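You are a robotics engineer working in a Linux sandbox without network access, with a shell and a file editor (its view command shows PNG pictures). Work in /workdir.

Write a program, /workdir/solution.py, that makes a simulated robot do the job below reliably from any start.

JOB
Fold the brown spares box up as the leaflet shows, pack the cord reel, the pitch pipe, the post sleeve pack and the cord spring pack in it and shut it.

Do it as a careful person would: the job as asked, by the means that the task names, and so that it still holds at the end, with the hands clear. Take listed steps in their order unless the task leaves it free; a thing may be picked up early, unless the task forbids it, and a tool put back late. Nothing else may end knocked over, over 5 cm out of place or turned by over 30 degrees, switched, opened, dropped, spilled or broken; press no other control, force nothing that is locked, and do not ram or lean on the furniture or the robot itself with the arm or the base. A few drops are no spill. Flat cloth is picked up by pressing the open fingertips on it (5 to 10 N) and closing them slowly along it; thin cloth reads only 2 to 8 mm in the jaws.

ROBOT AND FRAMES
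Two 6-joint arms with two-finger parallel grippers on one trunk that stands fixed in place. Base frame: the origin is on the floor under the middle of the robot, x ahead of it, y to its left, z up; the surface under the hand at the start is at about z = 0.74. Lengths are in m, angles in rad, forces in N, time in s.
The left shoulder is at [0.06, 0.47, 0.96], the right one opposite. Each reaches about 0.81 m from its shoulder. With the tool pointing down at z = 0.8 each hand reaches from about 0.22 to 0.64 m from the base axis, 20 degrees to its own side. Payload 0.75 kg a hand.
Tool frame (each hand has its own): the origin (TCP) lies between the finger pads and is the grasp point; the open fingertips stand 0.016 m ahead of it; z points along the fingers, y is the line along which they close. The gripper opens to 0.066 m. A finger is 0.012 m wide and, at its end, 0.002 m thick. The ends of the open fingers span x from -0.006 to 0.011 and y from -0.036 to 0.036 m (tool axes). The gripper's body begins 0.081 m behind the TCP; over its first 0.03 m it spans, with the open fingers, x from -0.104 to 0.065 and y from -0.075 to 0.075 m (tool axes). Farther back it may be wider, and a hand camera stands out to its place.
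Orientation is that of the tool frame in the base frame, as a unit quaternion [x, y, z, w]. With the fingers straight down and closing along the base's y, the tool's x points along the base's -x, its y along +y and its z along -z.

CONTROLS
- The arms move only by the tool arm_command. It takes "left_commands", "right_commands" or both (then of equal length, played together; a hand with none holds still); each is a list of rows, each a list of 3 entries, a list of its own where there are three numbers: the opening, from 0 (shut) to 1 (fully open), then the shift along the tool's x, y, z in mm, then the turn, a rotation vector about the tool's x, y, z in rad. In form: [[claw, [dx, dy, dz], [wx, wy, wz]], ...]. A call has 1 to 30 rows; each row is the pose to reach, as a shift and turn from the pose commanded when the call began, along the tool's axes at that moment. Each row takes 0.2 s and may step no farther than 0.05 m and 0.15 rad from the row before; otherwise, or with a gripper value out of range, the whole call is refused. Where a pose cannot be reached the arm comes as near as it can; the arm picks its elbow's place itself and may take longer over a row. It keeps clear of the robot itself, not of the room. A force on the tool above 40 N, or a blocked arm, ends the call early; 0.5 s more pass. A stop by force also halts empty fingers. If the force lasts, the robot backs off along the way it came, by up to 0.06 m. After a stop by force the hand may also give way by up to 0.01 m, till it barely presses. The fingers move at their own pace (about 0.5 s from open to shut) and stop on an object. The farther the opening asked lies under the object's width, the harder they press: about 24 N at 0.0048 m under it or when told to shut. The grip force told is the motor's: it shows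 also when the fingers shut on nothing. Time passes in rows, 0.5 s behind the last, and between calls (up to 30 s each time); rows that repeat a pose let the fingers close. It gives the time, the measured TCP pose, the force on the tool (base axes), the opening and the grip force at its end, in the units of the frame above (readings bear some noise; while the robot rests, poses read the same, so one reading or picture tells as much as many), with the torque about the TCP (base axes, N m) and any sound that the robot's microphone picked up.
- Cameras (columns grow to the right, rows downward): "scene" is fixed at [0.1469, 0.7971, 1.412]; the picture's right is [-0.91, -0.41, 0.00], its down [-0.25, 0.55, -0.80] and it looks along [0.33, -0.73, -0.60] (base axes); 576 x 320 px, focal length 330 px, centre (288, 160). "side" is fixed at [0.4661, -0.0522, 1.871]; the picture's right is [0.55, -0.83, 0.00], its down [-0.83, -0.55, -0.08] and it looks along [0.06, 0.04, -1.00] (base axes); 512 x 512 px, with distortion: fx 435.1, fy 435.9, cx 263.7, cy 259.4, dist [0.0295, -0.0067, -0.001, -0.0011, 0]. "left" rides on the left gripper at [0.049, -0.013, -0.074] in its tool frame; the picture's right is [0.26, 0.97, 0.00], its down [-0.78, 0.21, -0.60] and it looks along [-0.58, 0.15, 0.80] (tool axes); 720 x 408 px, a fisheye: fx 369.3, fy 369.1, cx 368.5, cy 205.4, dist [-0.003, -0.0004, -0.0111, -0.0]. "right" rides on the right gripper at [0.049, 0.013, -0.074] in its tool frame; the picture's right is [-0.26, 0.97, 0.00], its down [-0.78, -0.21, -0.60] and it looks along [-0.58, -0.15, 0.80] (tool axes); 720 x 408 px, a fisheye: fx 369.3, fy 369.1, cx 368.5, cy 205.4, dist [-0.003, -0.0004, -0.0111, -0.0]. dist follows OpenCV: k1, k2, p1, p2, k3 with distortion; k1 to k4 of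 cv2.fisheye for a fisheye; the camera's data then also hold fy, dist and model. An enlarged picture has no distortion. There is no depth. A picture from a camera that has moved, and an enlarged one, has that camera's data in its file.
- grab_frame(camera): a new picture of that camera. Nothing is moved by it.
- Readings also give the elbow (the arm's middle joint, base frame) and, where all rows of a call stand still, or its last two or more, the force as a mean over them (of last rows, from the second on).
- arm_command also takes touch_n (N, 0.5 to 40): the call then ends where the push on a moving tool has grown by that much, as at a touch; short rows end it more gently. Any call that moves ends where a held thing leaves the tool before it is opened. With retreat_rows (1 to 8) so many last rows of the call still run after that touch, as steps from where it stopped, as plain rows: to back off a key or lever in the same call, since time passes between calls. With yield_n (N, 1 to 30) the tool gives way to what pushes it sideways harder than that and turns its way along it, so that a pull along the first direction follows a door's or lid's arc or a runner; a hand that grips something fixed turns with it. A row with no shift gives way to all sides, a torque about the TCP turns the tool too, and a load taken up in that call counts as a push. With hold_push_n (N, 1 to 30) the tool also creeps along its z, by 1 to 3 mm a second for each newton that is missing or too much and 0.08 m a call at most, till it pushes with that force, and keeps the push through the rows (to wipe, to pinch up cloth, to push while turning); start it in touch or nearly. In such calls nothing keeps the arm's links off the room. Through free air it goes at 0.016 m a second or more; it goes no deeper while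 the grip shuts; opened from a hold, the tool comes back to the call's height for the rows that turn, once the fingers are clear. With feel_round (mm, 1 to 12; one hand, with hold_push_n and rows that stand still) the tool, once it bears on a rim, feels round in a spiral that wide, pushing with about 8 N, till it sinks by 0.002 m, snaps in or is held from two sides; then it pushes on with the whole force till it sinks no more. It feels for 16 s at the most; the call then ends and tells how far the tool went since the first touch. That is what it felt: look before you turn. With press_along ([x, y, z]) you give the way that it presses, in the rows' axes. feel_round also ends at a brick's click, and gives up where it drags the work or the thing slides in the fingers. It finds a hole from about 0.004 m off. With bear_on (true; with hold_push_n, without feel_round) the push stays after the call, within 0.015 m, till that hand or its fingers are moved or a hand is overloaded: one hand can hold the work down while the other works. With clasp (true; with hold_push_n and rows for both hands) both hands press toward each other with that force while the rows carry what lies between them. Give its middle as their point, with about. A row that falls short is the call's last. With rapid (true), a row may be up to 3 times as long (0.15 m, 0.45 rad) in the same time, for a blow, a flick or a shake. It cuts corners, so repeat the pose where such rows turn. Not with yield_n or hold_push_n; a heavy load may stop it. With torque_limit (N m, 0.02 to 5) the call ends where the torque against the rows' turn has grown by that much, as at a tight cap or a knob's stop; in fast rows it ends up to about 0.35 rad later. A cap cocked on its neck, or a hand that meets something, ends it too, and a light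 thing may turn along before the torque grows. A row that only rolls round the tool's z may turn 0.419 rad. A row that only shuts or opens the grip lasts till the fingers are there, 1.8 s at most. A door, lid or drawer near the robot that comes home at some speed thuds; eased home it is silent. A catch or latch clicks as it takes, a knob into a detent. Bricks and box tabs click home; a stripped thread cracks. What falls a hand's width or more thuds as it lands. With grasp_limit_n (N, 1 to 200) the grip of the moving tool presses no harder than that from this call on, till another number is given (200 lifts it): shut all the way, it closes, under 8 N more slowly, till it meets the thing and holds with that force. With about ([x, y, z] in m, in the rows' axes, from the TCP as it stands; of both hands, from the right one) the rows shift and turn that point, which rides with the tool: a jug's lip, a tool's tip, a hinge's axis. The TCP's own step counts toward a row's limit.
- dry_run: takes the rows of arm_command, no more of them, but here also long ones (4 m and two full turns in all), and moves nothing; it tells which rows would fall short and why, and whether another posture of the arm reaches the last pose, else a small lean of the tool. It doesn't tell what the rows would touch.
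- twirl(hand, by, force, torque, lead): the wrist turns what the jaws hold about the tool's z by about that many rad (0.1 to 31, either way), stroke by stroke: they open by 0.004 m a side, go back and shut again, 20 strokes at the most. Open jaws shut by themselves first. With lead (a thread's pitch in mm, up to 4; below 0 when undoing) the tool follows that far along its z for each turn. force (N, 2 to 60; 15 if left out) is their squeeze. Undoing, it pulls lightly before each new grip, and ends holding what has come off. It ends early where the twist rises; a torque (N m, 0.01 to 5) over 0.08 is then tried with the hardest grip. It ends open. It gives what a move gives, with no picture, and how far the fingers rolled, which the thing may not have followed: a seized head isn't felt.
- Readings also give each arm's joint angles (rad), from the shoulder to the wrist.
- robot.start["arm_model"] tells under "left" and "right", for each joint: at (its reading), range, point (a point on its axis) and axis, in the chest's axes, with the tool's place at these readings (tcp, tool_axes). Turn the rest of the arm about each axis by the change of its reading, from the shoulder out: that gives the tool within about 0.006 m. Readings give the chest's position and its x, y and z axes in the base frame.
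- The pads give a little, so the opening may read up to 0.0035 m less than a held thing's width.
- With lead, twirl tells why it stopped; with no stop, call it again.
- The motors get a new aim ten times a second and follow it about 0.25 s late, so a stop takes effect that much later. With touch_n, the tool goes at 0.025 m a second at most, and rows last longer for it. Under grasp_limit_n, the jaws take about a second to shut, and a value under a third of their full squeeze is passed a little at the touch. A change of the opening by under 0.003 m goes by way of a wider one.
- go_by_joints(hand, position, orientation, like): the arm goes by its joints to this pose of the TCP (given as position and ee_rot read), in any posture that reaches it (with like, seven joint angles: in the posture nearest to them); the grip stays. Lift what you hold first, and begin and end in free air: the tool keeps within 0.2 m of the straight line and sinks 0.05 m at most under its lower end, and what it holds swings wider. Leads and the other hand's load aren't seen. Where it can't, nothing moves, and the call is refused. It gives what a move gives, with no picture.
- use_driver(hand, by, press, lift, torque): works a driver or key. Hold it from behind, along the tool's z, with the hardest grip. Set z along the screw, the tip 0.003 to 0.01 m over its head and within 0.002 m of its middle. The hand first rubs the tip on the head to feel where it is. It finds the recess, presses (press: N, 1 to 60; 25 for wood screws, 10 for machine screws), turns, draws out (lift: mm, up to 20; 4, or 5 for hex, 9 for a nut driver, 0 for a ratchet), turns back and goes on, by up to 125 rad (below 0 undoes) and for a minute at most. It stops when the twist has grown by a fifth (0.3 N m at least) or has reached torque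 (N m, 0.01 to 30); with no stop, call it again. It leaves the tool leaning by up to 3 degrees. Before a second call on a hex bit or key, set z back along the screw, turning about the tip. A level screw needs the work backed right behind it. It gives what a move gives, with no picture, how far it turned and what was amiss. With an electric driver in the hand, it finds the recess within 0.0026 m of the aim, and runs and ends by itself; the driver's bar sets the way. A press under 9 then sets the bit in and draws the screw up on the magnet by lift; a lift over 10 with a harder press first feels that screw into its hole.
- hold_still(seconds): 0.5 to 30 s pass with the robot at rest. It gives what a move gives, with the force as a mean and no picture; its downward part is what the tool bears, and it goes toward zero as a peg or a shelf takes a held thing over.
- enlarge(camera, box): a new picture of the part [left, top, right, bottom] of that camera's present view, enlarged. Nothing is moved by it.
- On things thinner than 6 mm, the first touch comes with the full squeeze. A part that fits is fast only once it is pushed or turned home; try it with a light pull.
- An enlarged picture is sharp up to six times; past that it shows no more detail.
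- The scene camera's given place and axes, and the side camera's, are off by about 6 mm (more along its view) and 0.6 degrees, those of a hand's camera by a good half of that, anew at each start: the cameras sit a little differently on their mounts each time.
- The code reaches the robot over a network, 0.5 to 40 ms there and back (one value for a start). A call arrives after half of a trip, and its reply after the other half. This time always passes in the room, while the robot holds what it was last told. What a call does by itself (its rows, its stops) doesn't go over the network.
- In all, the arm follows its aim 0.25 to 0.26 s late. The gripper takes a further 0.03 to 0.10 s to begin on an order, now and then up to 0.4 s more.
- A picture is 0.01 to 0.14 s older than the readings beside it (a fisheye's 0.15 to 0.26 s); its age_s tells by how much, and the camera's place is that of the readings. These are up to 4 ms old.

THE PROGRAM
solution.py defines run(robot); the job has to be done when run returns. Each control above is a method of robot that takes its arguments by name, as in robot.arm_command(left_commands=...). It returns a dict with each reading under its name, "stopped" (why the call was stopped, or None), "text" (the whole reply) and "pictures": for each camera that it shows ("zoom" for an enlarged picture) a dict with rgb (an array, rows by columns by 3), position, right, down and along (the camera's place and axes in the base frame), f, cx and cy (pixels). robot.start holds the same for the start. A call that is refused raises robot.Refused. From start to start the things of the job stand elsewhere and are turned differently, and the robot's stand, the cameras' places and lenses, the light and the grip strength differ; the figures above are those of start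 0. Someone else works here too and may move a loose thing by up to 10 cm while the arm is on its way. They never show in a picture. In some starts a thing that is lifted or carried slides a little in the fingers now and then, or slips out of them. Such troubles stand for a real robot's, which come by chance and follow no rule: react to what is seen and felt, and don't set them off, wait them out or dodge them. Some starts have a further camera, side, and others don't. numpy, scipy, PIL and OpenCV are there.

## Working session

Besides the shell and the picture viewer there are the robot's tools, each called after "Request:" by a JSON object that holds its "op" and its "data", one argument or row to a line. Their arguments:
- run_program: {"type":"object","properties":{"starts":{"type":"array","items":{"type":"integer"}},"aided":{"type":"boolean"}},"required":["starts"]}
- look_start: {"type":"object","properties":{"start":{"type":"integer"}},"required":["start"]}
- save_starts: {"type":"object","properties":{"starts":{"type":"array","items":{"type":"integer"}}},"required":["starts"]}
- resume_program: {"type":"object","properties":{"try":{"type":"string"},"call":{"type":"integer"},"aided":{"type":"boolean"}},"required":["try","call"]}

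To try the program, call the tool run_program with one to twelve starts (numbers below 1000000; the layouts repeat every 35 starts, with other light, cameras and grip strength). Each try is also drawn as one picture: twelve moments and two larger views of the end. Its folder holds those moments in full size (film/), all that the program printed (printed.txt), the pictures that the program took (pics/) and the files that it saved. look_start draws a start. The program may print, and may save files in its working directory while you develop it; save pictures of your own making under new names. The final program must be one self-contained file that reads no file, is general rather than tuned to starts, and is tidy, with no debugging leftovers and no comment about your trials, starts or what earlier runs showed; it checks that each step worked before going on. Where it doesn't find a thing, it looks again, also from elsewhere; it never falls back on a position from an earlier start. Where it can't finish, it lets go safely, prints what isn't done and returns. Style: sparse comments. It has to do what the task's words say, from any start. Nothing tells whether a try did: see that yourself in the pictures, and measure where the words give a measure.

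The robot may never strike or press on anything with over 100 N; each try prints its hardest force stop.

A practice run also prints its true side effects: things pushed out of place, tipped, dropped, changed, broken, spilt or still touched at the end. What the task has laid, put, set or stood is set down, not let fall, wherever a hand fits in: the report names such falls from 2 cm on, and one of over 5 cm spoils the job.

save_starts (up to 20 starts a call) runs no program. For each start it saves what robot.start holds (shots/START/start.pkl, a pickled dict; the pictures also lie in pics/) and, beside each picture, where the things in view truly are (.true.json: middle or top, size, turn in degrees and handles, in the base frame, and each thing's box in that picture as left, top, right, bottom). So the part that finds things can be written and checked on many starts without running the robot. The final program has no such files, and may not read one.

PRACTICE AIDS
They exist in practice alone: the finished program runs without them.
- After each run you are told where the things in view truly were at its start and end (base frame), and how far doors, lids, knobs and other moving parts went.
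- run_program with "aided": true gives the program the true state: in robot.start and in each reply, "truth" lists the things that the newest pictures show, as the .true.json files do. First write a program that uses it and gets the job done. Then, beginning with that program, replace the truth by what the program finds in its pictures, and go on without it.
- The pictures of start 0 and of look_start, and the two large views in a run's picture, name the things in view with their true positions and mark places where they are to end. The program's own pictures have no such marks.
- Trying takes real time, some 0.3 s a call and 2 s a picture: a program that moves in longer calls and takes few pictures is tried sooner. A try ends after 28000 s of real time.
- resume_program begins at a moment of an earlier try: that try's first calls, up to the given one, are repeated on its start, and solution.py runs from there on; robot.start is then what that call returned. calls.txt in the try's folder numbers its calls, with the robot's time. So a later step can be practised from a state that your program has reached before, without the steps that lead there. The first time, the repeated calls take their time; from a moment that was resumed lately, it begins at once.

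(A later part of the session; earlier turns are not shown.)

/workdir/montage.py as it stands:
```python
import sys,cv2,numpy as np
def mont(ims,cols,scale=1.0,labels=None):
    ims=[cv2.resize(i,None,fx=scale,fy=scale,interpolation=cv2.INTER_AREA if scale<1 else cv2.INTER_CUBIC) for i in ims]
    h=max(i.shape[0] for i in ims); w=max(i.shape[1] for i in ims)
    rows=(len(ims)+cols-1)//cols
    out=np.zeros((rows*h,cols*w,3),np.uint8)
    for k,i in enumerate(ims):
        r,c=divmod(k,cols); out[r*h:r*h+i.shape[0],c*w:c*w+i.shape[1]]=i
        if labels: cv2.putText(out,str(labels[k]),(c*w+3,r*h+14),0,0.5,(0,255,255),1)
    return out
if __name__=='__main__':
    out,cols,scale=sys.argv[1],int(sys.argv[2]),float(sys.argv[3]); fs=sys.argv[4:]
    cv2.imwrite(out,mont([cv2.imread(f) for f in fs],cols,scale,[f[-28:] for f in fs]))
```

View /workdir/v/m.png

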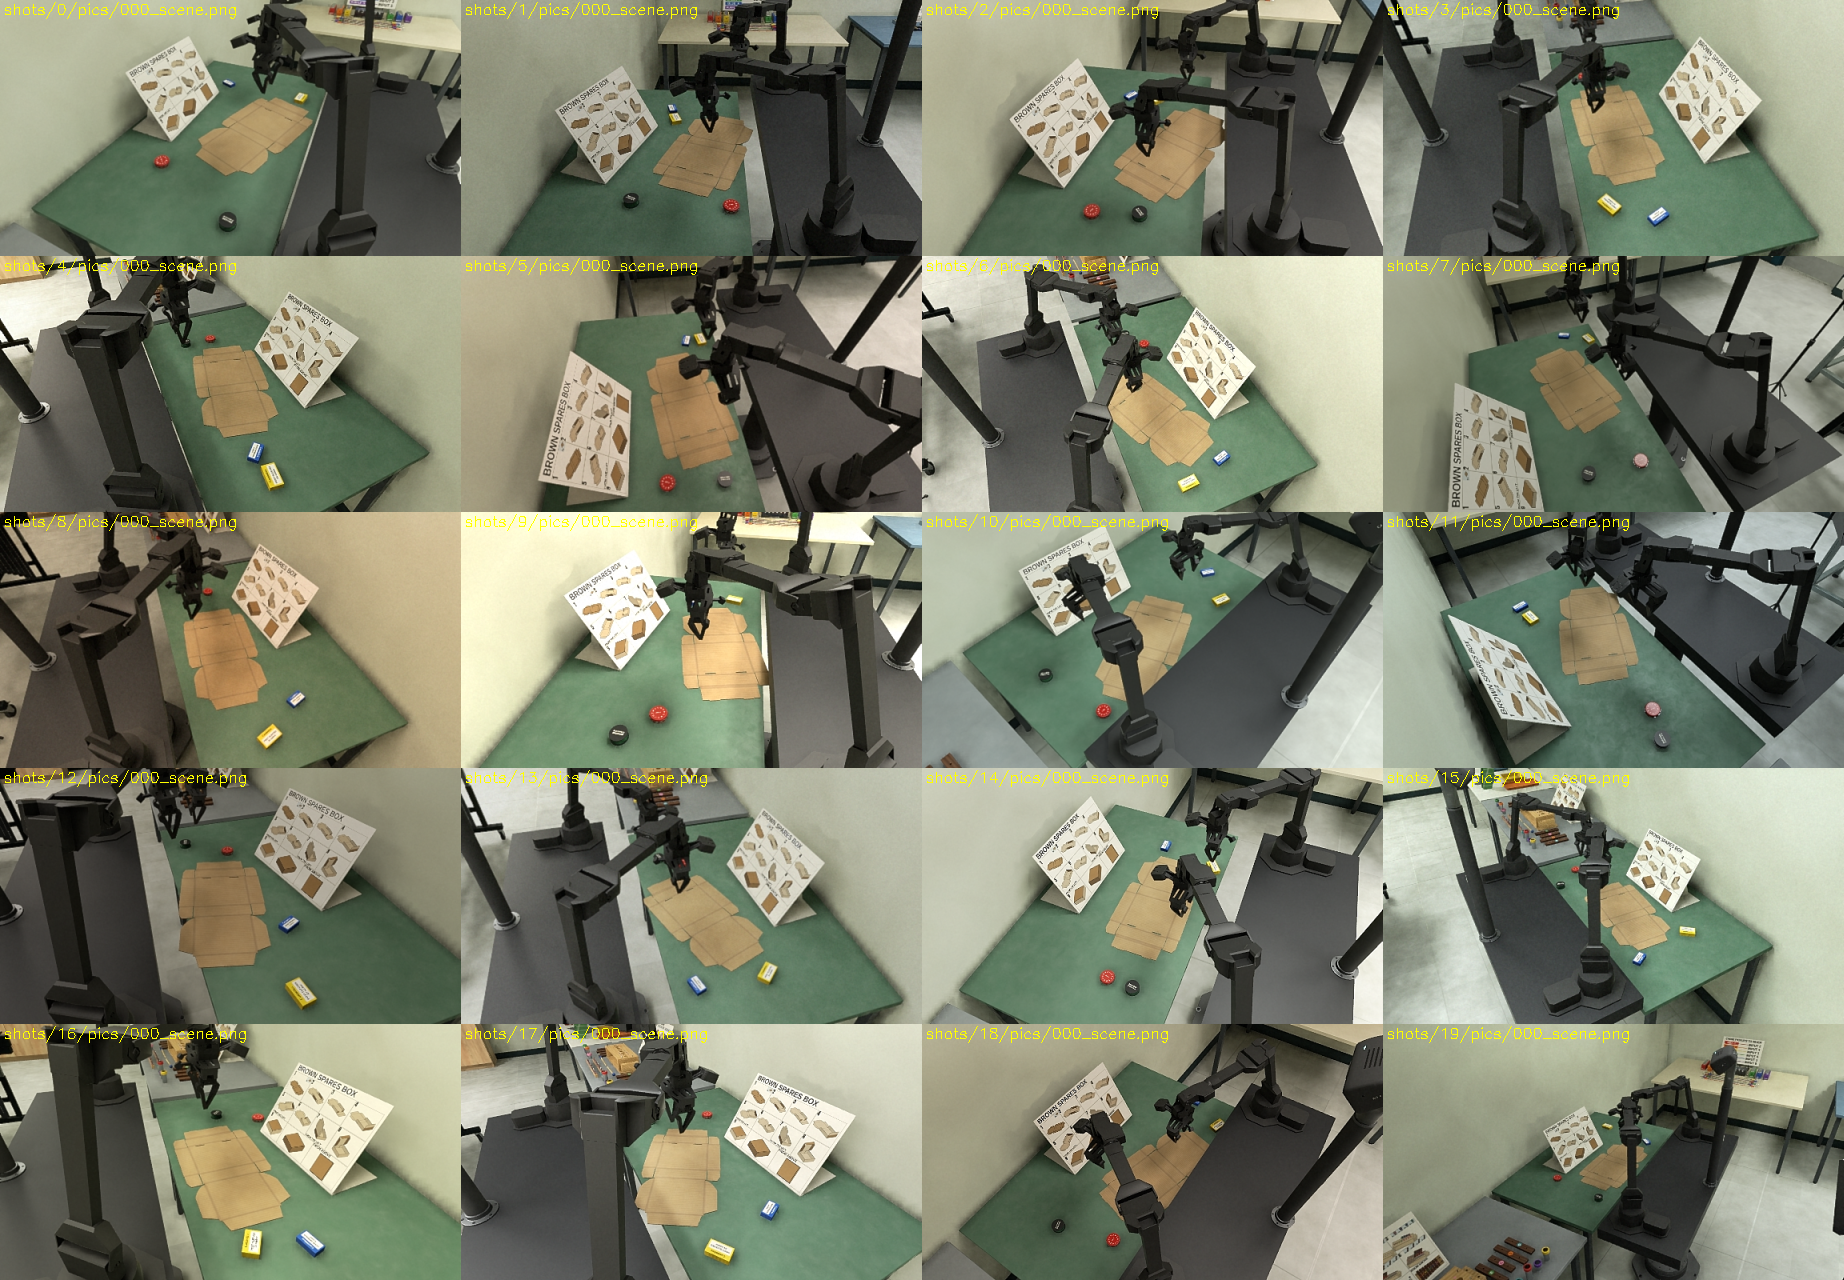

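View /workdir/v/m2.png

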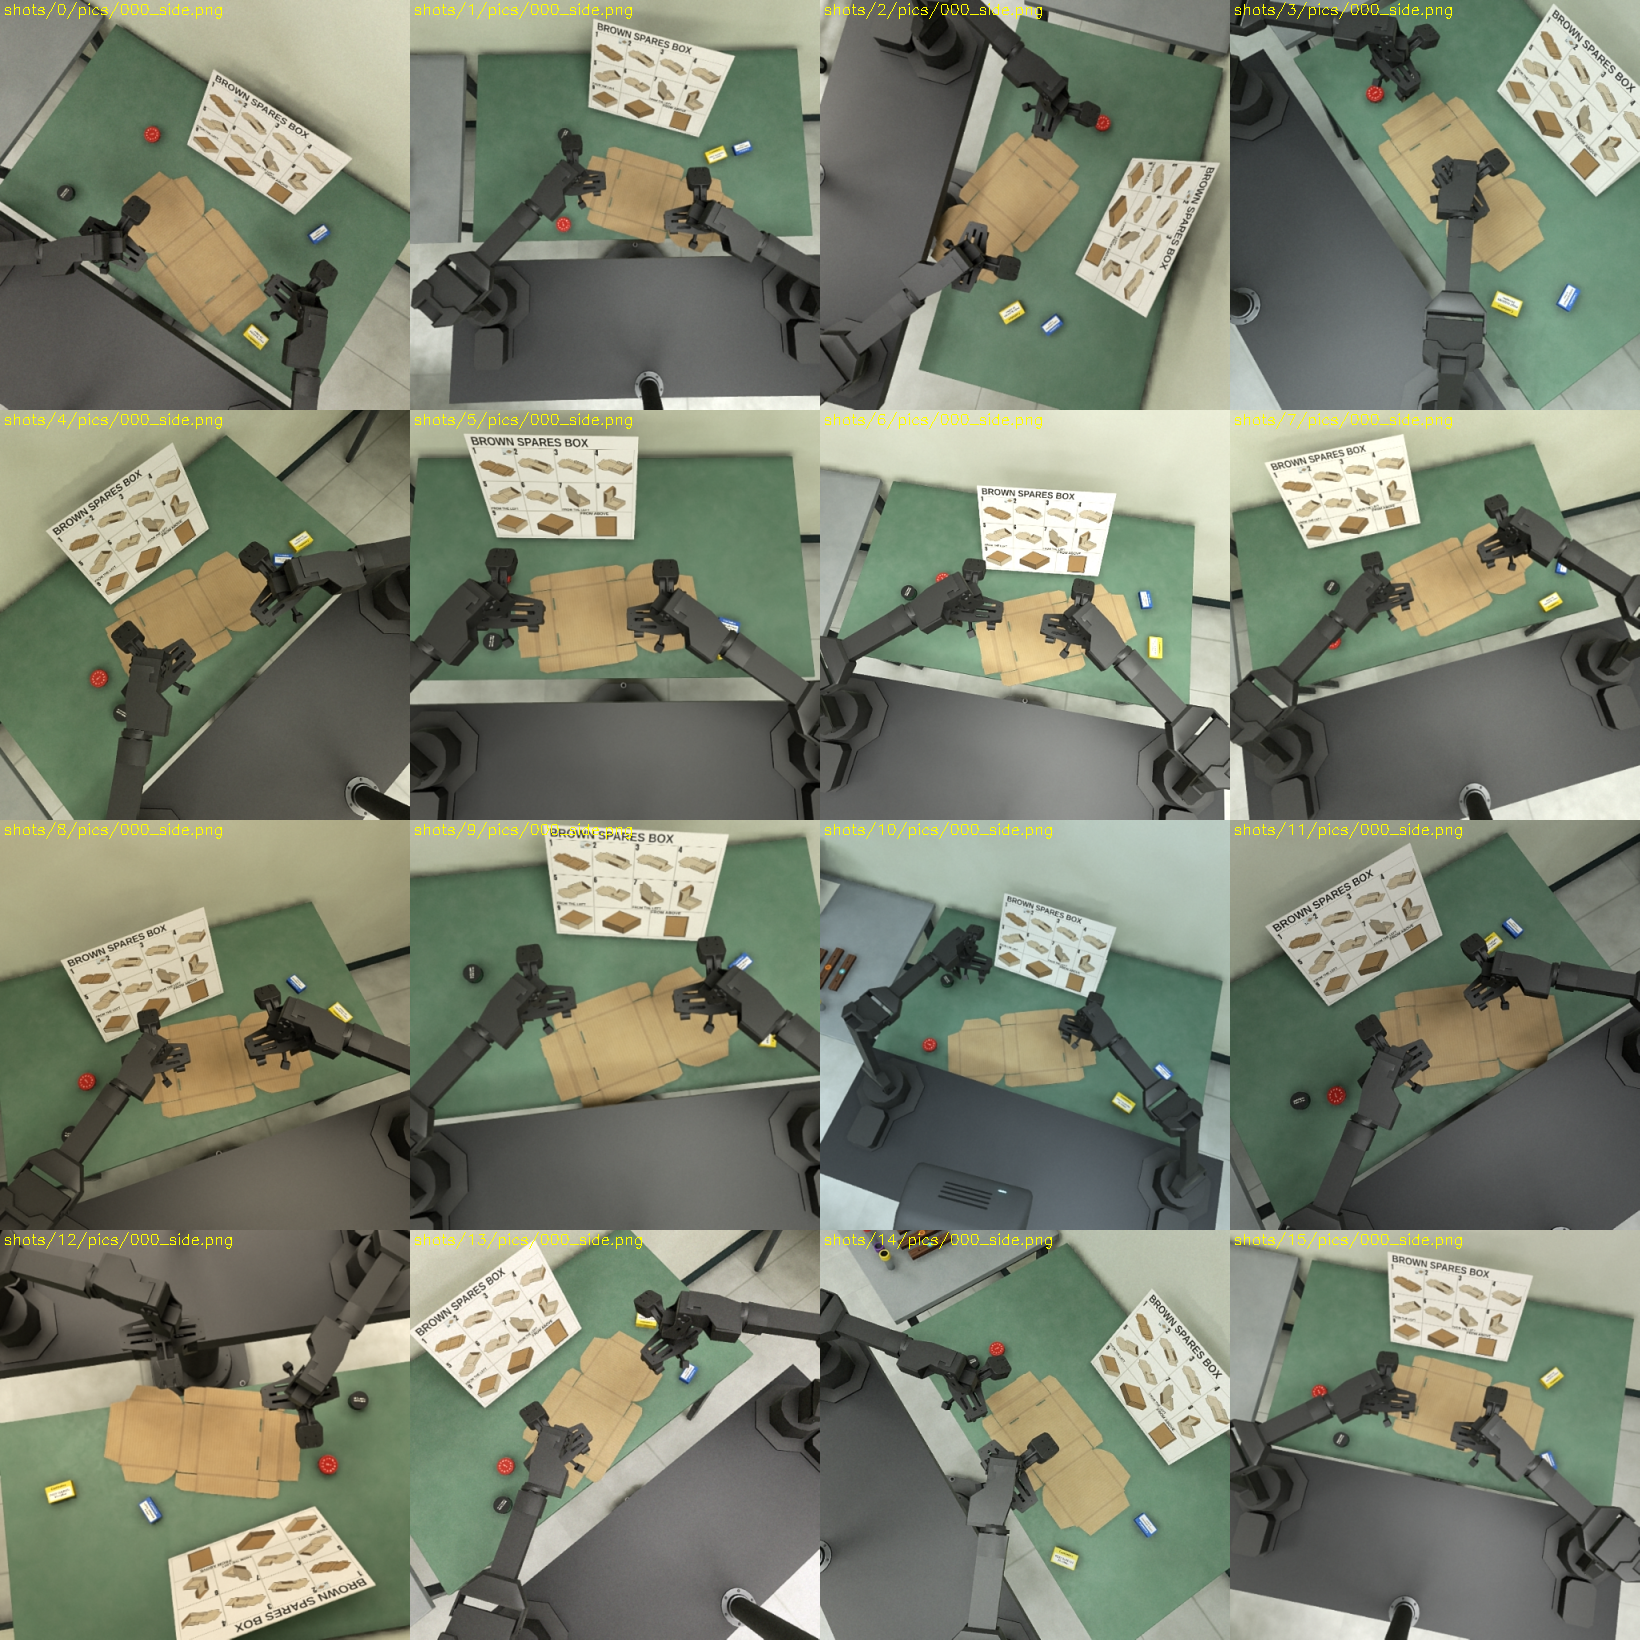

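```bash
cd /workdir; cat > tab.py <<'E'
import json,glob,pickle,numpy as np
for s in range(35):
    th={}
    for f in glob.glob(f'shots/{s}/pics/*.true.json'):
        for t in json.load(open(f))['things']: th[t['name']]=t
    d=pickle.load(open(f'shots/{s}/start.pkl','rb'))
    b=th['brown spares box']; i=th.get('brown spares box inside')
    print(s,'side' in d['pictures'],b['centre'],b['size'],b['yaw'],i and i['size'],'|',*[ (n[:9],th[n]['centre'][:2],th[n]['yaw']) for n in ['cord reel','pitch pipe','post sleeve pack','cord spring pack'] if n in th], d['chest position'])
    if s<100: print('     ',sorted(set(k.replace('brown spares box ','') for k in th)-{'cord reel','pitch pipe','post sleeve pack','cord spring pack','brown spares box','inside'})) if s<6 else None
E
python3 tab.py
```

```text
0 True [0.379, -0.107, 0.741] [0.193, 0.173, 0.003] -18.0 [0.166, 0.136] | ('cord reel', [0.33, 0.404], -4.0) ('pitch pip', [0.642, 0.283], -42.0) ('post slee', [0.291, -0.348], 83.0) ('cord spri', [0.669, -0.344], 159.0) [0.0001, -0.0001, 0.9599]
      ['back wall', 'front wall', 'inner wall', 'left back ear', 'left lid wing', 'lid', 'lid flap', 'right front ear', 'right side', 'wall top']
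1 True [0.4, 0.019, 0.741] [0.193, 0.173, 0.003] 162.0 [0.166, 0.136] | ('cord reel', [0.619, 0.273], 154.0) ('pitch pip', [0.297, 0.279], -164.0) ('post slee', [0.536, -0.27], -69.0) ('cord spri', [0.559, -0.367], 108.0) [0.0002, -0.0, 0.96]
      ['back wall', 'front wall', 'inner wall', 'left front ear', 'lid', 'right back ear', 'right front ear', 'right lid wing', 'right side', 'wall top']
2 True [0.395, 0.125, 0.741] [0.193, 0.173, 0.003] 154.0 [0.166, 0.136] | ('cord reel', [0.444, 0.397], -47.0) ('pitch pip', [0.598, 0.412], -116.0) ('post slee', [0.476, -0.25], -134.0) ('cord spri', [0.608, -0.254], -126.0) [0.0001, -0.0, 0.96]
      ['back wall', 'front wall', 'inner wall', 'left back ear', 'left front ear', 'left lid wing', 'lid', 'lid flap', 'right front ear', 'wall top']
3 True [0.437, 0.072, 0.741] [0.193, 0.173, 0.003] -179.0 [0.166, 0.136] | ('cord reel', [0.495, 0.335], -145.0) ('pitch pip', [0.378, 0.354], 3.0) ('post slee', [0.333, -0.351], 123.0) ('cord spri', [0.474, -0.427], -156.0) [-0.0001, 0.0, 0.9601]
      ['back wall', 'front wall', 'inner wall', 'lid', 'lid flap', 'right back ear', 'right front ear', 'right lid wing', 'right side', 'wall top']
4 True [0.483, 0.039, 0.741] [0.193, 0.173, 0.003] 166.0 [0.166, 0.136] | ('cord reel', [0.38, 0.326], 18.0) ('pitch pip', [0.506, 0.313], 87.0) ('post slee', [0.393, -0.465], 81.0) ('cord spri', [0.39, -0.375], -137.0) [-0.0001, -0.0003, 0.96]
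      ['back wall', 'front wall', 'inner wall', 'lid', 'lid flap', 'right back ear', 'right front ear', 'right lid wing', 'right side', 'wall top']
5 True [0.419, 0.119, 0.741] [0.193, 0.173, 0.003] -172.0 [0.166, 0.136] | ('cord reel', [0.348, 0.378], 176.0) ('pitch pip', [0.539, 0.362], -23.0) ('post slee', [0.317, -0.304], -81.0) ('cord spri', [0.388, -0.306], -107.0) [-0.0, -0.0001, 0.96]
      ['back wall', 'front wall', 'inner wall', 'lid', 'lid flap', 'right back ear', 'right front ear', 'right lid wing', 'right side', 'wall top']
6 True [0.406, -0.019, 0.741] [0.193, 0.173, 0.003] -157.0 [0.166, 0.136] | ('cord reel', [0.483, 0.45], 170.0) ('pitch pip', [0.553, 0.343], -133.0) ('post slee', [0.434, -0.425], -176.0) ('cord spri', [0.601, -0.382], -165.0) [-0.0001, -0.0, 0.96]
7 True [0.462, -0.078, 0.741] [0.193, 0.173, 0.003] -168.0 [0.166, 0.136] | ('cord reel', [0.548, 0.292], 138.0) ('pitch pip', [0.357, 0.324], -180.0) ('post slee', [0.296, -0.434], 104.0) ('cord spri', [0.416, -0.523], -30.0) [-0.0001, -0.0001, 0.96]
8 True [0.453, -0.007, 0.741] [0.193, 0.173, 0.003] 174.0 [0.166, 0.136] | ('cord reel', [0.359, 0.411], 68.0) ('pitch pip', [0.501, 0.342], 25.0) ('post slee', [0.472, -0.49], 20.0) ('cord spri', [0.621, -0.398], 20.0) [-0.0002, -0.0, 0.9598]
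9 True [0.334, -0.019, 0.741] [0.193, 0.173, 0.003] -166.0 [0.166, 0.136] | ('cord reel', [0.578, 0.358], -1.0) ('pitch pip', [0.492, 0.273], 19.0) ('post slee', [0.317, -0.434], 167.0) ('cord spri', [0.521, -0.391], -55.0) [0.0001, -0.0, 0.9599]
10 True [0.397, 0.056, 0.741] [0.193, 0.173, 0.003] 24.0 [0.166, 0.136] | ('cord reel', [0.543, 0.493], -127.0) ('pitch pip', [0.27, 0.447], -93.0) ('post slee', [0.281, -0.283], -109.0) ('cord spri', [0.438, -0.394], -122.0) [0.0001, -0.0002, 0.96]
11 True [0.403, -0.052, 0.741] [0.193, 0.173, 0.003] 156.0 [0.166, 0.136] | ('cord reel', [0.454, 0.407], -102.0) ('pitch pip', [0.413, 0.313], 172.0) ('post slee', [0.573, -0.319], -82.0) ('cord spri', [0.581, -0.412], 10.0) [-0.0001, 0.0001, 0.96]
12 True [0.439, 0.038, 0.741] [0.193, 0.173, 0.003] 166.0 [0.166, 0.136] | ('cord reel', [0.382, 0.407], -105.0) ('pitch pip', [0.544, 0.291], -113.0) ('post slee', [0.504, -0.437], 99.0) ('cord spri', [0.59, -0.206], 25.0) [-0.0001, -0.0, 0.96]
13 True [0.458, 0.0, 0.741] [0.193, 0.173, 0.003] -160.0 [0.166, 0.136] | ('cord reel', [0.4, 0.342], 105.0) ('pitch pip', [0.492, 0.271], 19.0) ('post slee', [0.613, -0.393], 42.0) ('cord spri', [0.373, -0.374], 108.0) [-0.0001, 0.0, 0.9601]
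14 True [0.504, -0.015, 0.741] [0.193, 0.173, 0.003] -177.0 [0.166, 0.136] | ('cord reel', [0.434, 0.31], 174.0) ('pitch pip', [0.533, 0.308], -8.0) ('post slee', [0.345, -0.37], -53.0) ('cord spri', [0.599, -0.424], 93.0) [0.0001, -0.0001, 0.96]
15 True [0.45, 0.016, 0.741] [0.193, 0.173, 0.003] 175.0 [0.166, 0.136] | ('cord reel', [0.253, 0.329], -15.0) ('pitch pip', [0.399, 0.442], -142.0) ('post slee', [0.608, -0.339], 139.0) ('cord spri', [0.318, -0.371], -151.0) [-0.0, 0.0, 0.96]
16 True [0.416, 0.024, 0.741] [0.193, 0.173, 0.003] -180.0 [0.166, 0.136] | ('cord reel', [0.49, 0.312], 40.0) ('pitch pip', [0.654, 0.227], 41.0) ('post slee', [0.375, -0.381], 62.0) ('cord spri', [0.513, -0.425], 107.0) [-0.0, 0.0001, 0.9599]
17 True [0.442, 0.084, 0.741] [0.193, 0.173, 0.003] 149.0 [0.166, 0.136] | ('cord reel', [0.413, 0.396], -1.0) ('pitch pip', [0.687, 0.319], 71.0) ('post slee', [0.34, -0.353], 126.0) ('cord spri', [0.557, -0.303], -153.0) [-0.0, 0.0, 0.96]
18 True [0.334, 0.105, 0.741] [0.193, 0.173, 0.003] 165.0 [0.166, 0.136] | ('cord reel', [0.514, 0.472], 110.0) ('pitch pip', [0.299, 0.399], 95.0) ('post slee', [0.215, -0.332], -108.0) ('cord spri', [0.39, -0.416], 0.0) [-0.0, 0.0001, 0.9598]
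19 True [0.422, 0.036, 0.741] [0.193, 0.173, 0.003] 177.0 [0.166, 0.136] | ('cord reel', [0.337, 0.32], -6.0) ('pitch pip', [0.657, 0.275], -112.0) ('post slee', [0.707, -0.446], -6.0) ('cord spri', [0.345, -0.378], 140.0) [-0.0, 0.0001, 0.9601]
20 True [0.438, 0.02, 0.741] [0.193, 0.173, 0.003] -178.0 [0.166, 0.136] | ('cord reel', [0.436, 0.43], -1.0) ('pitch pip', [0.526, 0.337], 33.0) ('post slee', [0.589, -0.337], -50.0) ('cord spri', [0.381, -0.427], 70.0) [0.0001, 0.0001, 0.96]
21 True [0.393, 0.015, 0.741] [0.193, 0.173, 0.003] 174.0 [0.166, 0.136] | ('cord reel', [0.5, 0.478], 136.0) ('pitch pip', [0.469, 0.292], 30.0) ('post slee', [0.514, -0.39], -1.0) ('cord spri', [0.62, -0.378], -113.0) [0.0, -0.0, 0.9598]
22 True [0.433, 0.062, 0.741] [0.193, 0.173, 0.003] -165.0 [0.166, 0.136] | ('cord reel', [0.448, 0.36], 74.0) ('pitch pip', [0.582, 0.325], -13.0) ('post slee', [0.27, -0.234], 52.0) ('cord spri', [0.418, -0.346], 79.0) [0.0001, 0.0, 0.9599]
23 True [0.346, 0.095, 0.741] [0.193, 0.173, 0.003] 172.0 [0.166, 0.136] | ('cord reel', [0.303, 0.355], -55.0) ('pitch pip', [0.602, 0.495], -144.0) ('post slee', [0.4, -0.365], 43.0) ('cord spri', [0.557, -0.304], -65.0) [0.0001, -0.0001, 0.96]
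24 True [0.49, 0.047, 0.741] [0.193, 0.173, 0.003] -12.0 [0.166, 0.136] | ('cord reel', [0.32, 0.29], 23.0) ('pitch pip', [0.294, 0.47], -97.0) ('post slee', [0.397, -0.286], -94.0) ('cord spri', [0.508, -0.297], 41.0) [0.0, 0.0, 0.9599]
25 True [0.462, 0.184, 0.741] [0.193, 0.173, 0.003] -172.0 [0.166, 0.136] | ('cord reel', [0.451, 0.497], 44.0) ('pitch pip', [0.582, 0.394], 86.0) ('post slee', [0.594, -0.457], 155.0) ('cord spri', [0.424, -0.252], 57.0) [0.0001, 0.0, 0.96]
26 True [0.373, 0.151, 0.741] [0.193, 0.173, 0.003] 152.0 [0.166, 0.136] | ('cord reel', [0.355, 0.414], 117.0) ('pitch pip', [0.635, 0.37], 166.0) ('post slee', [0.362, -0.289], -143.0) ('cord spri', [0.358, -0.386], -36.0) [0.0001, 0.0, 0.96]
27 True [0.407, 0.195, 0.741] [0.193, 0.173, 0.003] 176.0 [0.166, 0.136] | ('cord reel', [0.41, 0.444], 10.0) ('pitch pip', [0.448, 0.561], 109.0) ('post slee', [0.427, -0.358], 97.0) ('cord spri', [0.451, -0.273], -160.0) [-0.0002, 0.0001, 0.9601]
28 True [0.46, 0.054, 0.741] [0.193, 0.173, 0.003] 149.0 [0.166, 0.136] | ('cord reel', [0.31, 0.288], 38.0) ('pitch pip', [0.655, 0.354], -20.0) ('post slee', [0.551, -0.419], 26.0) ('cord spri', [0.411, -0.316], -93.0) [-0.0002, 0.0, 0.9601]
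29 True [0.397, -0.012, 0.741] [0.193, 0.173, 0.003] -174.0 [0.166, 0.136] | ('cord reel', [0.438, 0.427], -122.0) ('pitch pip', [0.322, 0.532], -160.0) ('post slee', [0.612, -0.311], 175.0) ('cord spri', [0.393, -0.422], 151.0) [0.0, 0.0002, 0.9601]
30 True [0.367, 0.064, 0.741] [0.193, 0.173, 0.003] 168.0 [0.166, 0.136] | ('cord reel', [0.352, 0.578], -100.0) ('pitch pip', [0.475, 0.287], 168.0) ('post slee', [0.684, -0.2], 140.0) ('cord spri', [0.531, -0.357], 153.0) [-0.0001, -0.0002, 0.96]
31 True [0.371, 0.06, 0.741] [0.193, 0.173, 0.003] 148.0 [0.166, 0.136] | ('cord reel', [0.411, 0.51], -8.0) ('pitch pip', [0.541, 0.363], -165.0) ('post slee', [0.526, -0.34], -151.0) ('cord spri', [0.393, -0.286], -75.0) [-0.0002, 0.0, 0.9601]
32 True [0.463, 0.061, 0.741] [0.193, 0.173, 0.003] 171.0 [0.166, 0.136] | ('cord reel', [0.364, 0.382], -38.0) ('pitch pip', [0.529, 0.391], 38.0) ('post slee', [0.466, -0.336], 16.0) ('cord spri', [0.602, -0.442], -18.0) [-0.0, -0.0001, 0.9599]
33 True [0.375, 0.191, 0.741] [0.193, 0.173, 0.003] -176.0 [0.166, 0.136] | ('cord reel', [0.523, 0.377], 51.0) ('pitch pip', [0.428, 0.467], -86.0) ('post slee', [0.375, -0.252], -84.0) ('cord spri', [0.484, -0.209], -175.0) [0.0001, -0.0001, 0.96]
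34 True [0.405, 0.087, 0.741] [0.193, 0.173, 0.003] 143.0 [0.166, 0.136] | ('cord reel', [0.704, 0.299], 119.0) ('pitch pip', [0.404, 0.477], -167.0) ('post slee', [0.387, -0.287], 73.0) ('cord spri', [0.539, -0.417], 37.0) [-0.0001, -0.0001, 0.9601]
```

```bash
cd /workdir; cat > solution.py <<'E'
import numpy as np, cv2, pickle, os, sys
from scipy.spatial.transform import Rotation as Rot
def run(robot):
    print(os.getcwd(), sys.version)
    print([k for k in robot.start])
    for t in robot.start['truth']: print(t)
    for box in ([170,0,370,140],):
        r=robot.enlarge(camera='side',box=[60,20,290,170]); print(r['text'])
    for i in range(4):
        for j in range(3):
            x=70+i*52; y=40+j*40
            r=robot.enlarge(camera='side',box=[x-5,y-5,x+80,y+55])
E
```

```text
(no output)
```

Request:
{"op": "run_program", "data": {
  "starts": [5],
  "aided": true
}}

```text
start 5: the program ran to its end; ended at 1 s after 13 calls; force stops 0; side effects: none; picture: runs/003_start5/film.png
truly, at the start (base frame, m): brown spares box middle [0.419, 0.119, 0.741], turned -172.0 degrees; cord reel middle [0.348, 0.378, 0.751], turned 176.0 degrees; brown spares box inside top [0.419, 0.117, 0.743], turned -172.0 degrees; pitch pipe middle [0.539, 0.362, 0.749], turned -23.0 degrees; post sleeve pack middle [0.317, -0.304, 0.75], turned -81.0 degrees; cord spring pack middle [0.388, -0.306, 0.749], turned -107.0 degrees; brown spares box right lid wing middle [0.34, -0.117, 0.741], turned to 0.0 degrees (shut 90.0, open 0.0); brown spares box right back ear middle [0.314, -0.009, 0.741], turned to 0.0 degrees (shut 90.0, open 0.0); brown spares box lid middle [0.45, -0.098, 0.741], turned to 0.0 degrees (shut 90.0, open 0.0); brown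 spares box back wall middle [0.435, 0.008, 0.741], turned to -0.0 degrees (shut 90.0, open 0.0); brown spares box front wall middle [0.403, 0.23, 0.741], turned to -0.0 degrees (shut 90.0, open 0.0); brown spares box wall top middle [0.398, 0.259, 0.741], turned to -0.0 degrees (shut 90.0, open 0.0); brown spares box right front ear middle [0.282, 0.213, 0.741], turned to -0.0 degrees (shut 90.0, open 0.0); brown spares box inner wall middle [0.394, 0.287, 0.741], turned to -0.0 degrees (shut 90.0, open 0.0); brown spares box lid flap middle [0.465, -0.199, 0.741], turned to 0.0 degrees (shut 90.0, open 0.0); brown spares box right side middle [0.298, 0.102, 0.741], turned to 0.0 degrees (shut 90.0, open 0.0)
truly, at the end (base frame, m): brown spares box middle [0.419, 0.119, 0.741], turned -172.0 degrees; cord reel middle [0.348, 0.378, 0.751], turned 176.0 degrees; brown spares box inside top [0.419, 0.117, 0.743], turned -172.0 degrees; pitch pipe middle [0.539, 0.362, 0.749], turned -23.0 degrees; post sleeve pack middle [0.317, -0.304, 0.75], turned -81.0 degrees; cord spring pack middle [0.388, -0.306, 0.749], turned -107.0 degrees; brown spares box right lid wing middle [0.34, -0.117, 0.741], turned to 0.0 degrees (shut 90.0, open 0.0); brown spares box right back ear middle [0.314, -0.009, 0.741], turned to 0.0 degrees (shut 90.0, open 0.0); brown spares box lid middle [0.45, -0.098, 0.741], turned to 0.0 degrees (shut 90.0, open 0.0); brown spares box back wall middle [0.435, 0.008, 0.741], turned to -0.0 degrees (shut 90.0, open 0.0); brown spares box front wall middle [0.403, 0.23, 0.741], turned to -0.0 degrees (shut 90.0, open 0.0); brown spares box wall top middle [0.398, 0.259, 0.741], turned to -0.0 degrees (shut 90.0, open 0.0); brown spares box right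 front ear middle [0.282, 0.213, 0.741], turned to -0.0 degrees (shut 90.0, open 0.0); brown spares box inner wall middle [0.394, 0.287, 0.741], turned to -0.0 degrees (shut 90.0, open 0.0); brown spares box lid flap middle [0.465, -0.199, 0.741], turned to 0.0 degrees (shut 90.0, open 0.0); brown spares box right side middle [0.298, 0.102, 0.741], turned to 0.0 degrees (shut 90.0, open 0.0)
truly, parts that move: brown spares box right lid wing turns from 90 (shut) to 0 (open) degrees: 0 at the start, 0 to 0 on the way, 0 at the end; brown spares box right back ear turns from 90 (shut) to 0 (open) degrees: 0 at the start, 0 to 0 on the way, 0 at the end; brown spares box lid turns from 90 (shut) to 0 (open) degrees: 0 at the start, 0 to 0 on the way, 0 at the end; brown spares box back wall turns from 90 (shut) to 0 (open) degrees: -0 at the start, -0 to -0 on the way, -0 at the end; brown spares box front wall turns from 90 (shut) to 0 (open) degrees: -0 at the start, -0 to -0 on the way, -0 at the end; brown spares box wall top turns from 90 (shut) to 0 (open) degrees: -0 at the start, -0 to -0 on the way, -0 at the end; brown spares box right front ear turns from 90 (shut) to 0 (open) degrees: -0 at the start, -0 to -0 on the way, -0 at the end; brown spares box inner wall turns from 90 (shut) to 0 (open) degrees: -0 at the start, -0 to -0 on the way, -0 at the end
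: [0.053, 0.053, 0.018], 'yaw': -23.0, 'tilt': 0, 'foot_top_z': [0.74, 0.758]}
{'name': 'post sleeve pack', 'centre': [0.317, -0.304, 0.75], 'size': [0.07, 0.042, 0.02], 'yaw': -81.0, 'tilt': 0, 'foot_top_z': [0.74, 0.76]}
{'name': 'cord spring pack', 'centre': [0.388, -0.306, 0.749], 'size': [0.062, 0.036, 0.018], 'yaw': -107.0, 'tilt': 0, 'foot_top_z': [0.74, 0.758]}
{'name': 'brown spares box right lid wing', 'centre': [0.34, -0.117, 0.741], 'handles': [[0.327, -0.131, 0.741]], 'moves': 'turns', 'axis': [-0.14, 0.99, 0.0], 'pivot': [0.359, -0.111, 0.741], 'now': 0.0, 'shut_open': [90.0, 0.0]}
{'name': 'brown spares box right back ear', 'centre': [0.314, -0.009, 0.741], 'handles': [[0.321, -0.03, 0.741]], 'moves': 'turns', 'axis': [-0.99, -0.14, 0.0], 'pivot': [0.309, 0.019, 0.741], 'now': 0.0, 'shut_open': [90.0, 0.0]}
{'name': 'brown spares box lid', 'centre': [0.45, -0.098, 0.741], 'moves': 'turns', 'axis': [-0.99, -0.14, 0.0], 'pivot': [0.438, -0.017, 0.741], 'now': 0.0, 'shut_open': [90.0, 0.0]}
{'name': 'brown spares box back wall', 'centre': [0.435, 0.008, 0.741], 'moves': 'turns', 'axis': [-0.99, -0.14, 0.0], 'pivot': [0.431, 0.033, 0.741], 'now': -0.0, 'shut_open': [90.0, 0.0]}
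{'name': 'brown spares box front wall', 'centre': [0.403, 0.23, 0.741], 'moves': 'turns', 'axis': [0.99, 0.14, 0.0], 'pivot': [0.406, 0.205, 0.741], 'now': -0.0, 'shut_open': [90.0, 0.0]}
{'name': 'brown spares box wall top', 'centre': [0.398, 0.259, 0.741], 'moves': 'turns', 'axis': [0.99, 0.14, 0.0], 'pivot': [0.399, 0.255, 0.741], 'now': -0.0, 'shut_open': [90.0, 0.0]}
{'name': 'brown spares box right front ear', 'centre': [0.282, 0.213, 0.741], 'handles': [[0.283, 0.236, 0.741]], 'moves': 'turns', 'axis': [0.99, 0.14, 0.0], 'pivot': [0.285, 0.184, 0.741], 'now': -0.0, 'shut_open': [90.0, 0.0]}
{'name': 'brown spares box inner wall', 'centre': [0.394, 0.287, 0.741], 'handles': [[0.392, 0.304, 0.741]], 'moves': 'turns', 'axis': [0.99, 0.14, 0.0], 'pivot': [0.398, 0.262, 0.741], 'now': -0.0, 'shut_open': [90.0, 0.0]}
{'name': 'brown spares box lid flap', 'centre': [0.465, -0.199, 0.741], 'handles': [[0.467, -0.213, 0.741]], 'moves': 'turns', 'axis': [-0.99, -0.14, 0.0], 'pivot': [0.462, -0.178, 0.741], 'now': 0.0, 'shut_open': [90.0, 0.0]}
{'name': 'brown spares box right side', 'centre': [0.298, 0.102, 0.741], 'moves': 'turns', 'axis': [-0.14, 0.99, 0.0], 'pivot': [0.323, 0.105, 0.741], 'now': 0.0, 'shut_open': [90.0, 0.0]}
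2.24 times; it has an f, cx and cy of its own
```

```bash
cd /workdir; ls -R runs/003_start5 | head -70; head -c 1500 runs/003_start5/printed.txt; cat runs/003_start5/calls.txt | head
```

```text
runs/003_start5:
calls.txt
film
film.png
pics
printed.txt
solution.py

runs/003_start5/film:
00_0s.png
01_0s.png
02_0s.png
03_0s.png
04_0s.png
05_0s.png
06_1s.png
07_1s.png
08_1s.png
09_1s.png
10_1s.png
11_1s.png

runs/003_start5/pics:
000_left.json
000_left.png
000_right.json
000_right.png
000_scene.json
000_scene.png
000_side.json
000_side.png
001_zoom.json
001_zoom.png
002_zoom.json
002_zoom.png
003_zoom.json
003_zoom.png
004_zoom.json
004_zoom.png
005_zoom.json
005_zoom.png
006_zoom.json
006_zoom.png
007_zoom.json
007_zoom.png
008_zoom.json
008_zoom.png
009_zoom.json
009_zoom.png
010_zoom.json
010_zoom.png
011_zoom.json
011_zoom.png
012_zoom.json
012_zoom.png
013_zoom.json
013_zoom.png
/workdir/runs/003_start5 3.13.15 (main, Aug  5 2026, 12:25:43) [GCC 15.3.0]
['stopped', 'text', 'clock', 'left_position', 'left_ee_rot', 'left_contact_force', 'left_ft_torque', 'left_grip_width', 'left_finger_force', 'left_joint angles', 'left_elbow', 'right_position', 'right_ee_rot', 'right_contact_force', 'right_ft_torque', 'right_grip_width', 'right_finger_force', 'right_joint angles', 'right_elbow', 'chest position', 'chest axes', 'truth', 'pictures', 'arm_model']
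{'name': 'brown spares box', 'centre': [0.419, 0.119, 0.741], 'size': [0.193, 0.173, 0.003], 'yaw': -172.0, 'tilt': 0, 'foot_top_z': [0.74, 0.743]}
{'name': 'cord reel', 'centre': [0.348, 0.378, 0.751], 'size': [0.05, 0.05, 0.022], 'yaw': 176.0, 'tilt': 0, 'foot_top_z': [0.74, 0.762]}
{'name': 'brown spares box inside', 'top': [0.419, 0.117, 0.743], 'size': [0.166, 0.136], 'yaw': -172.0}
{'name': 'pitch pipe', 'centre': [0.539, 0.362, 0.749], 'size': [0.053, 0.053, 0.018], 'yaw': -23.0, 'tilt': 0, 'foot_top_z': [0.74, 0.758]}
{'name': 'post sleeve pack', 'centre': [0.317, -0.304, 0.75], 'size': [0.07, 0.042, 0.02], 'yaw': -81.0, 'tilt': 0, 'foot_top_z': [0.74, 0.76]}
{'name': 'cord spring pack', 'centre': [0.388, -0.306, 0.749], 'size': [0.062, 0.036, 0.018], 'yaw': -107.0, 'tilt': 0, 'foot_top_z': [0.74, 0.758]}
{'name': 'brown spares box right lid wing', 'centre': [0.34, -0.117, 0.741], 'handles': [[0.327, -0.131, 0.741]], 'moves': 'turns', 'axis': [-0.14, 0.99, 0.0], 'pivot': [0.359, -0.111, 0.741], 'now': 0.1 0.3 s enlarge
2 0.3 s enlarge
3 0.3 s enlarge
4 0.4 s enlarge
5 0.4 s enlarge
6 0.4 s enlarge
7 0.4 s enlarge
8 0.5 s enlarge
9 0.5 s enlarge
10 0.5 s enlarge
```

View /workdir/runs/003_start5/pics/001_zoom.png

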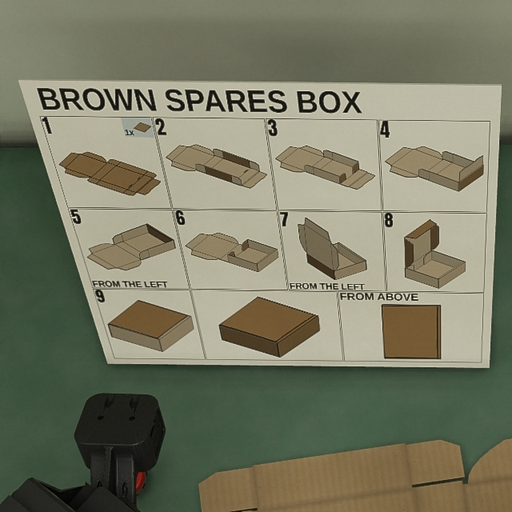

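```bash
cd /workdir; python3 montage.py v/m.png 4 0.9 $(for i in 2 5 8 11 3 6 9 12 4 7 10 13; do printf "runs/003_start5/pics/%03d_zoom.png " $i; done); cat runs/003_start5/pics/002_zoom.json
```

```text
{"position": [0.2258, 0.0108, 1.7757], "right": [-0.0072, -1.0, 0.0], "down": [-0.9827, 0.0071, -0.1849], "along": [0.1849, -0.0013, -0.9828], "f": 2680.2, "cx": 1196.7, "cy": 1425.1, "age_s": 0.118}
```

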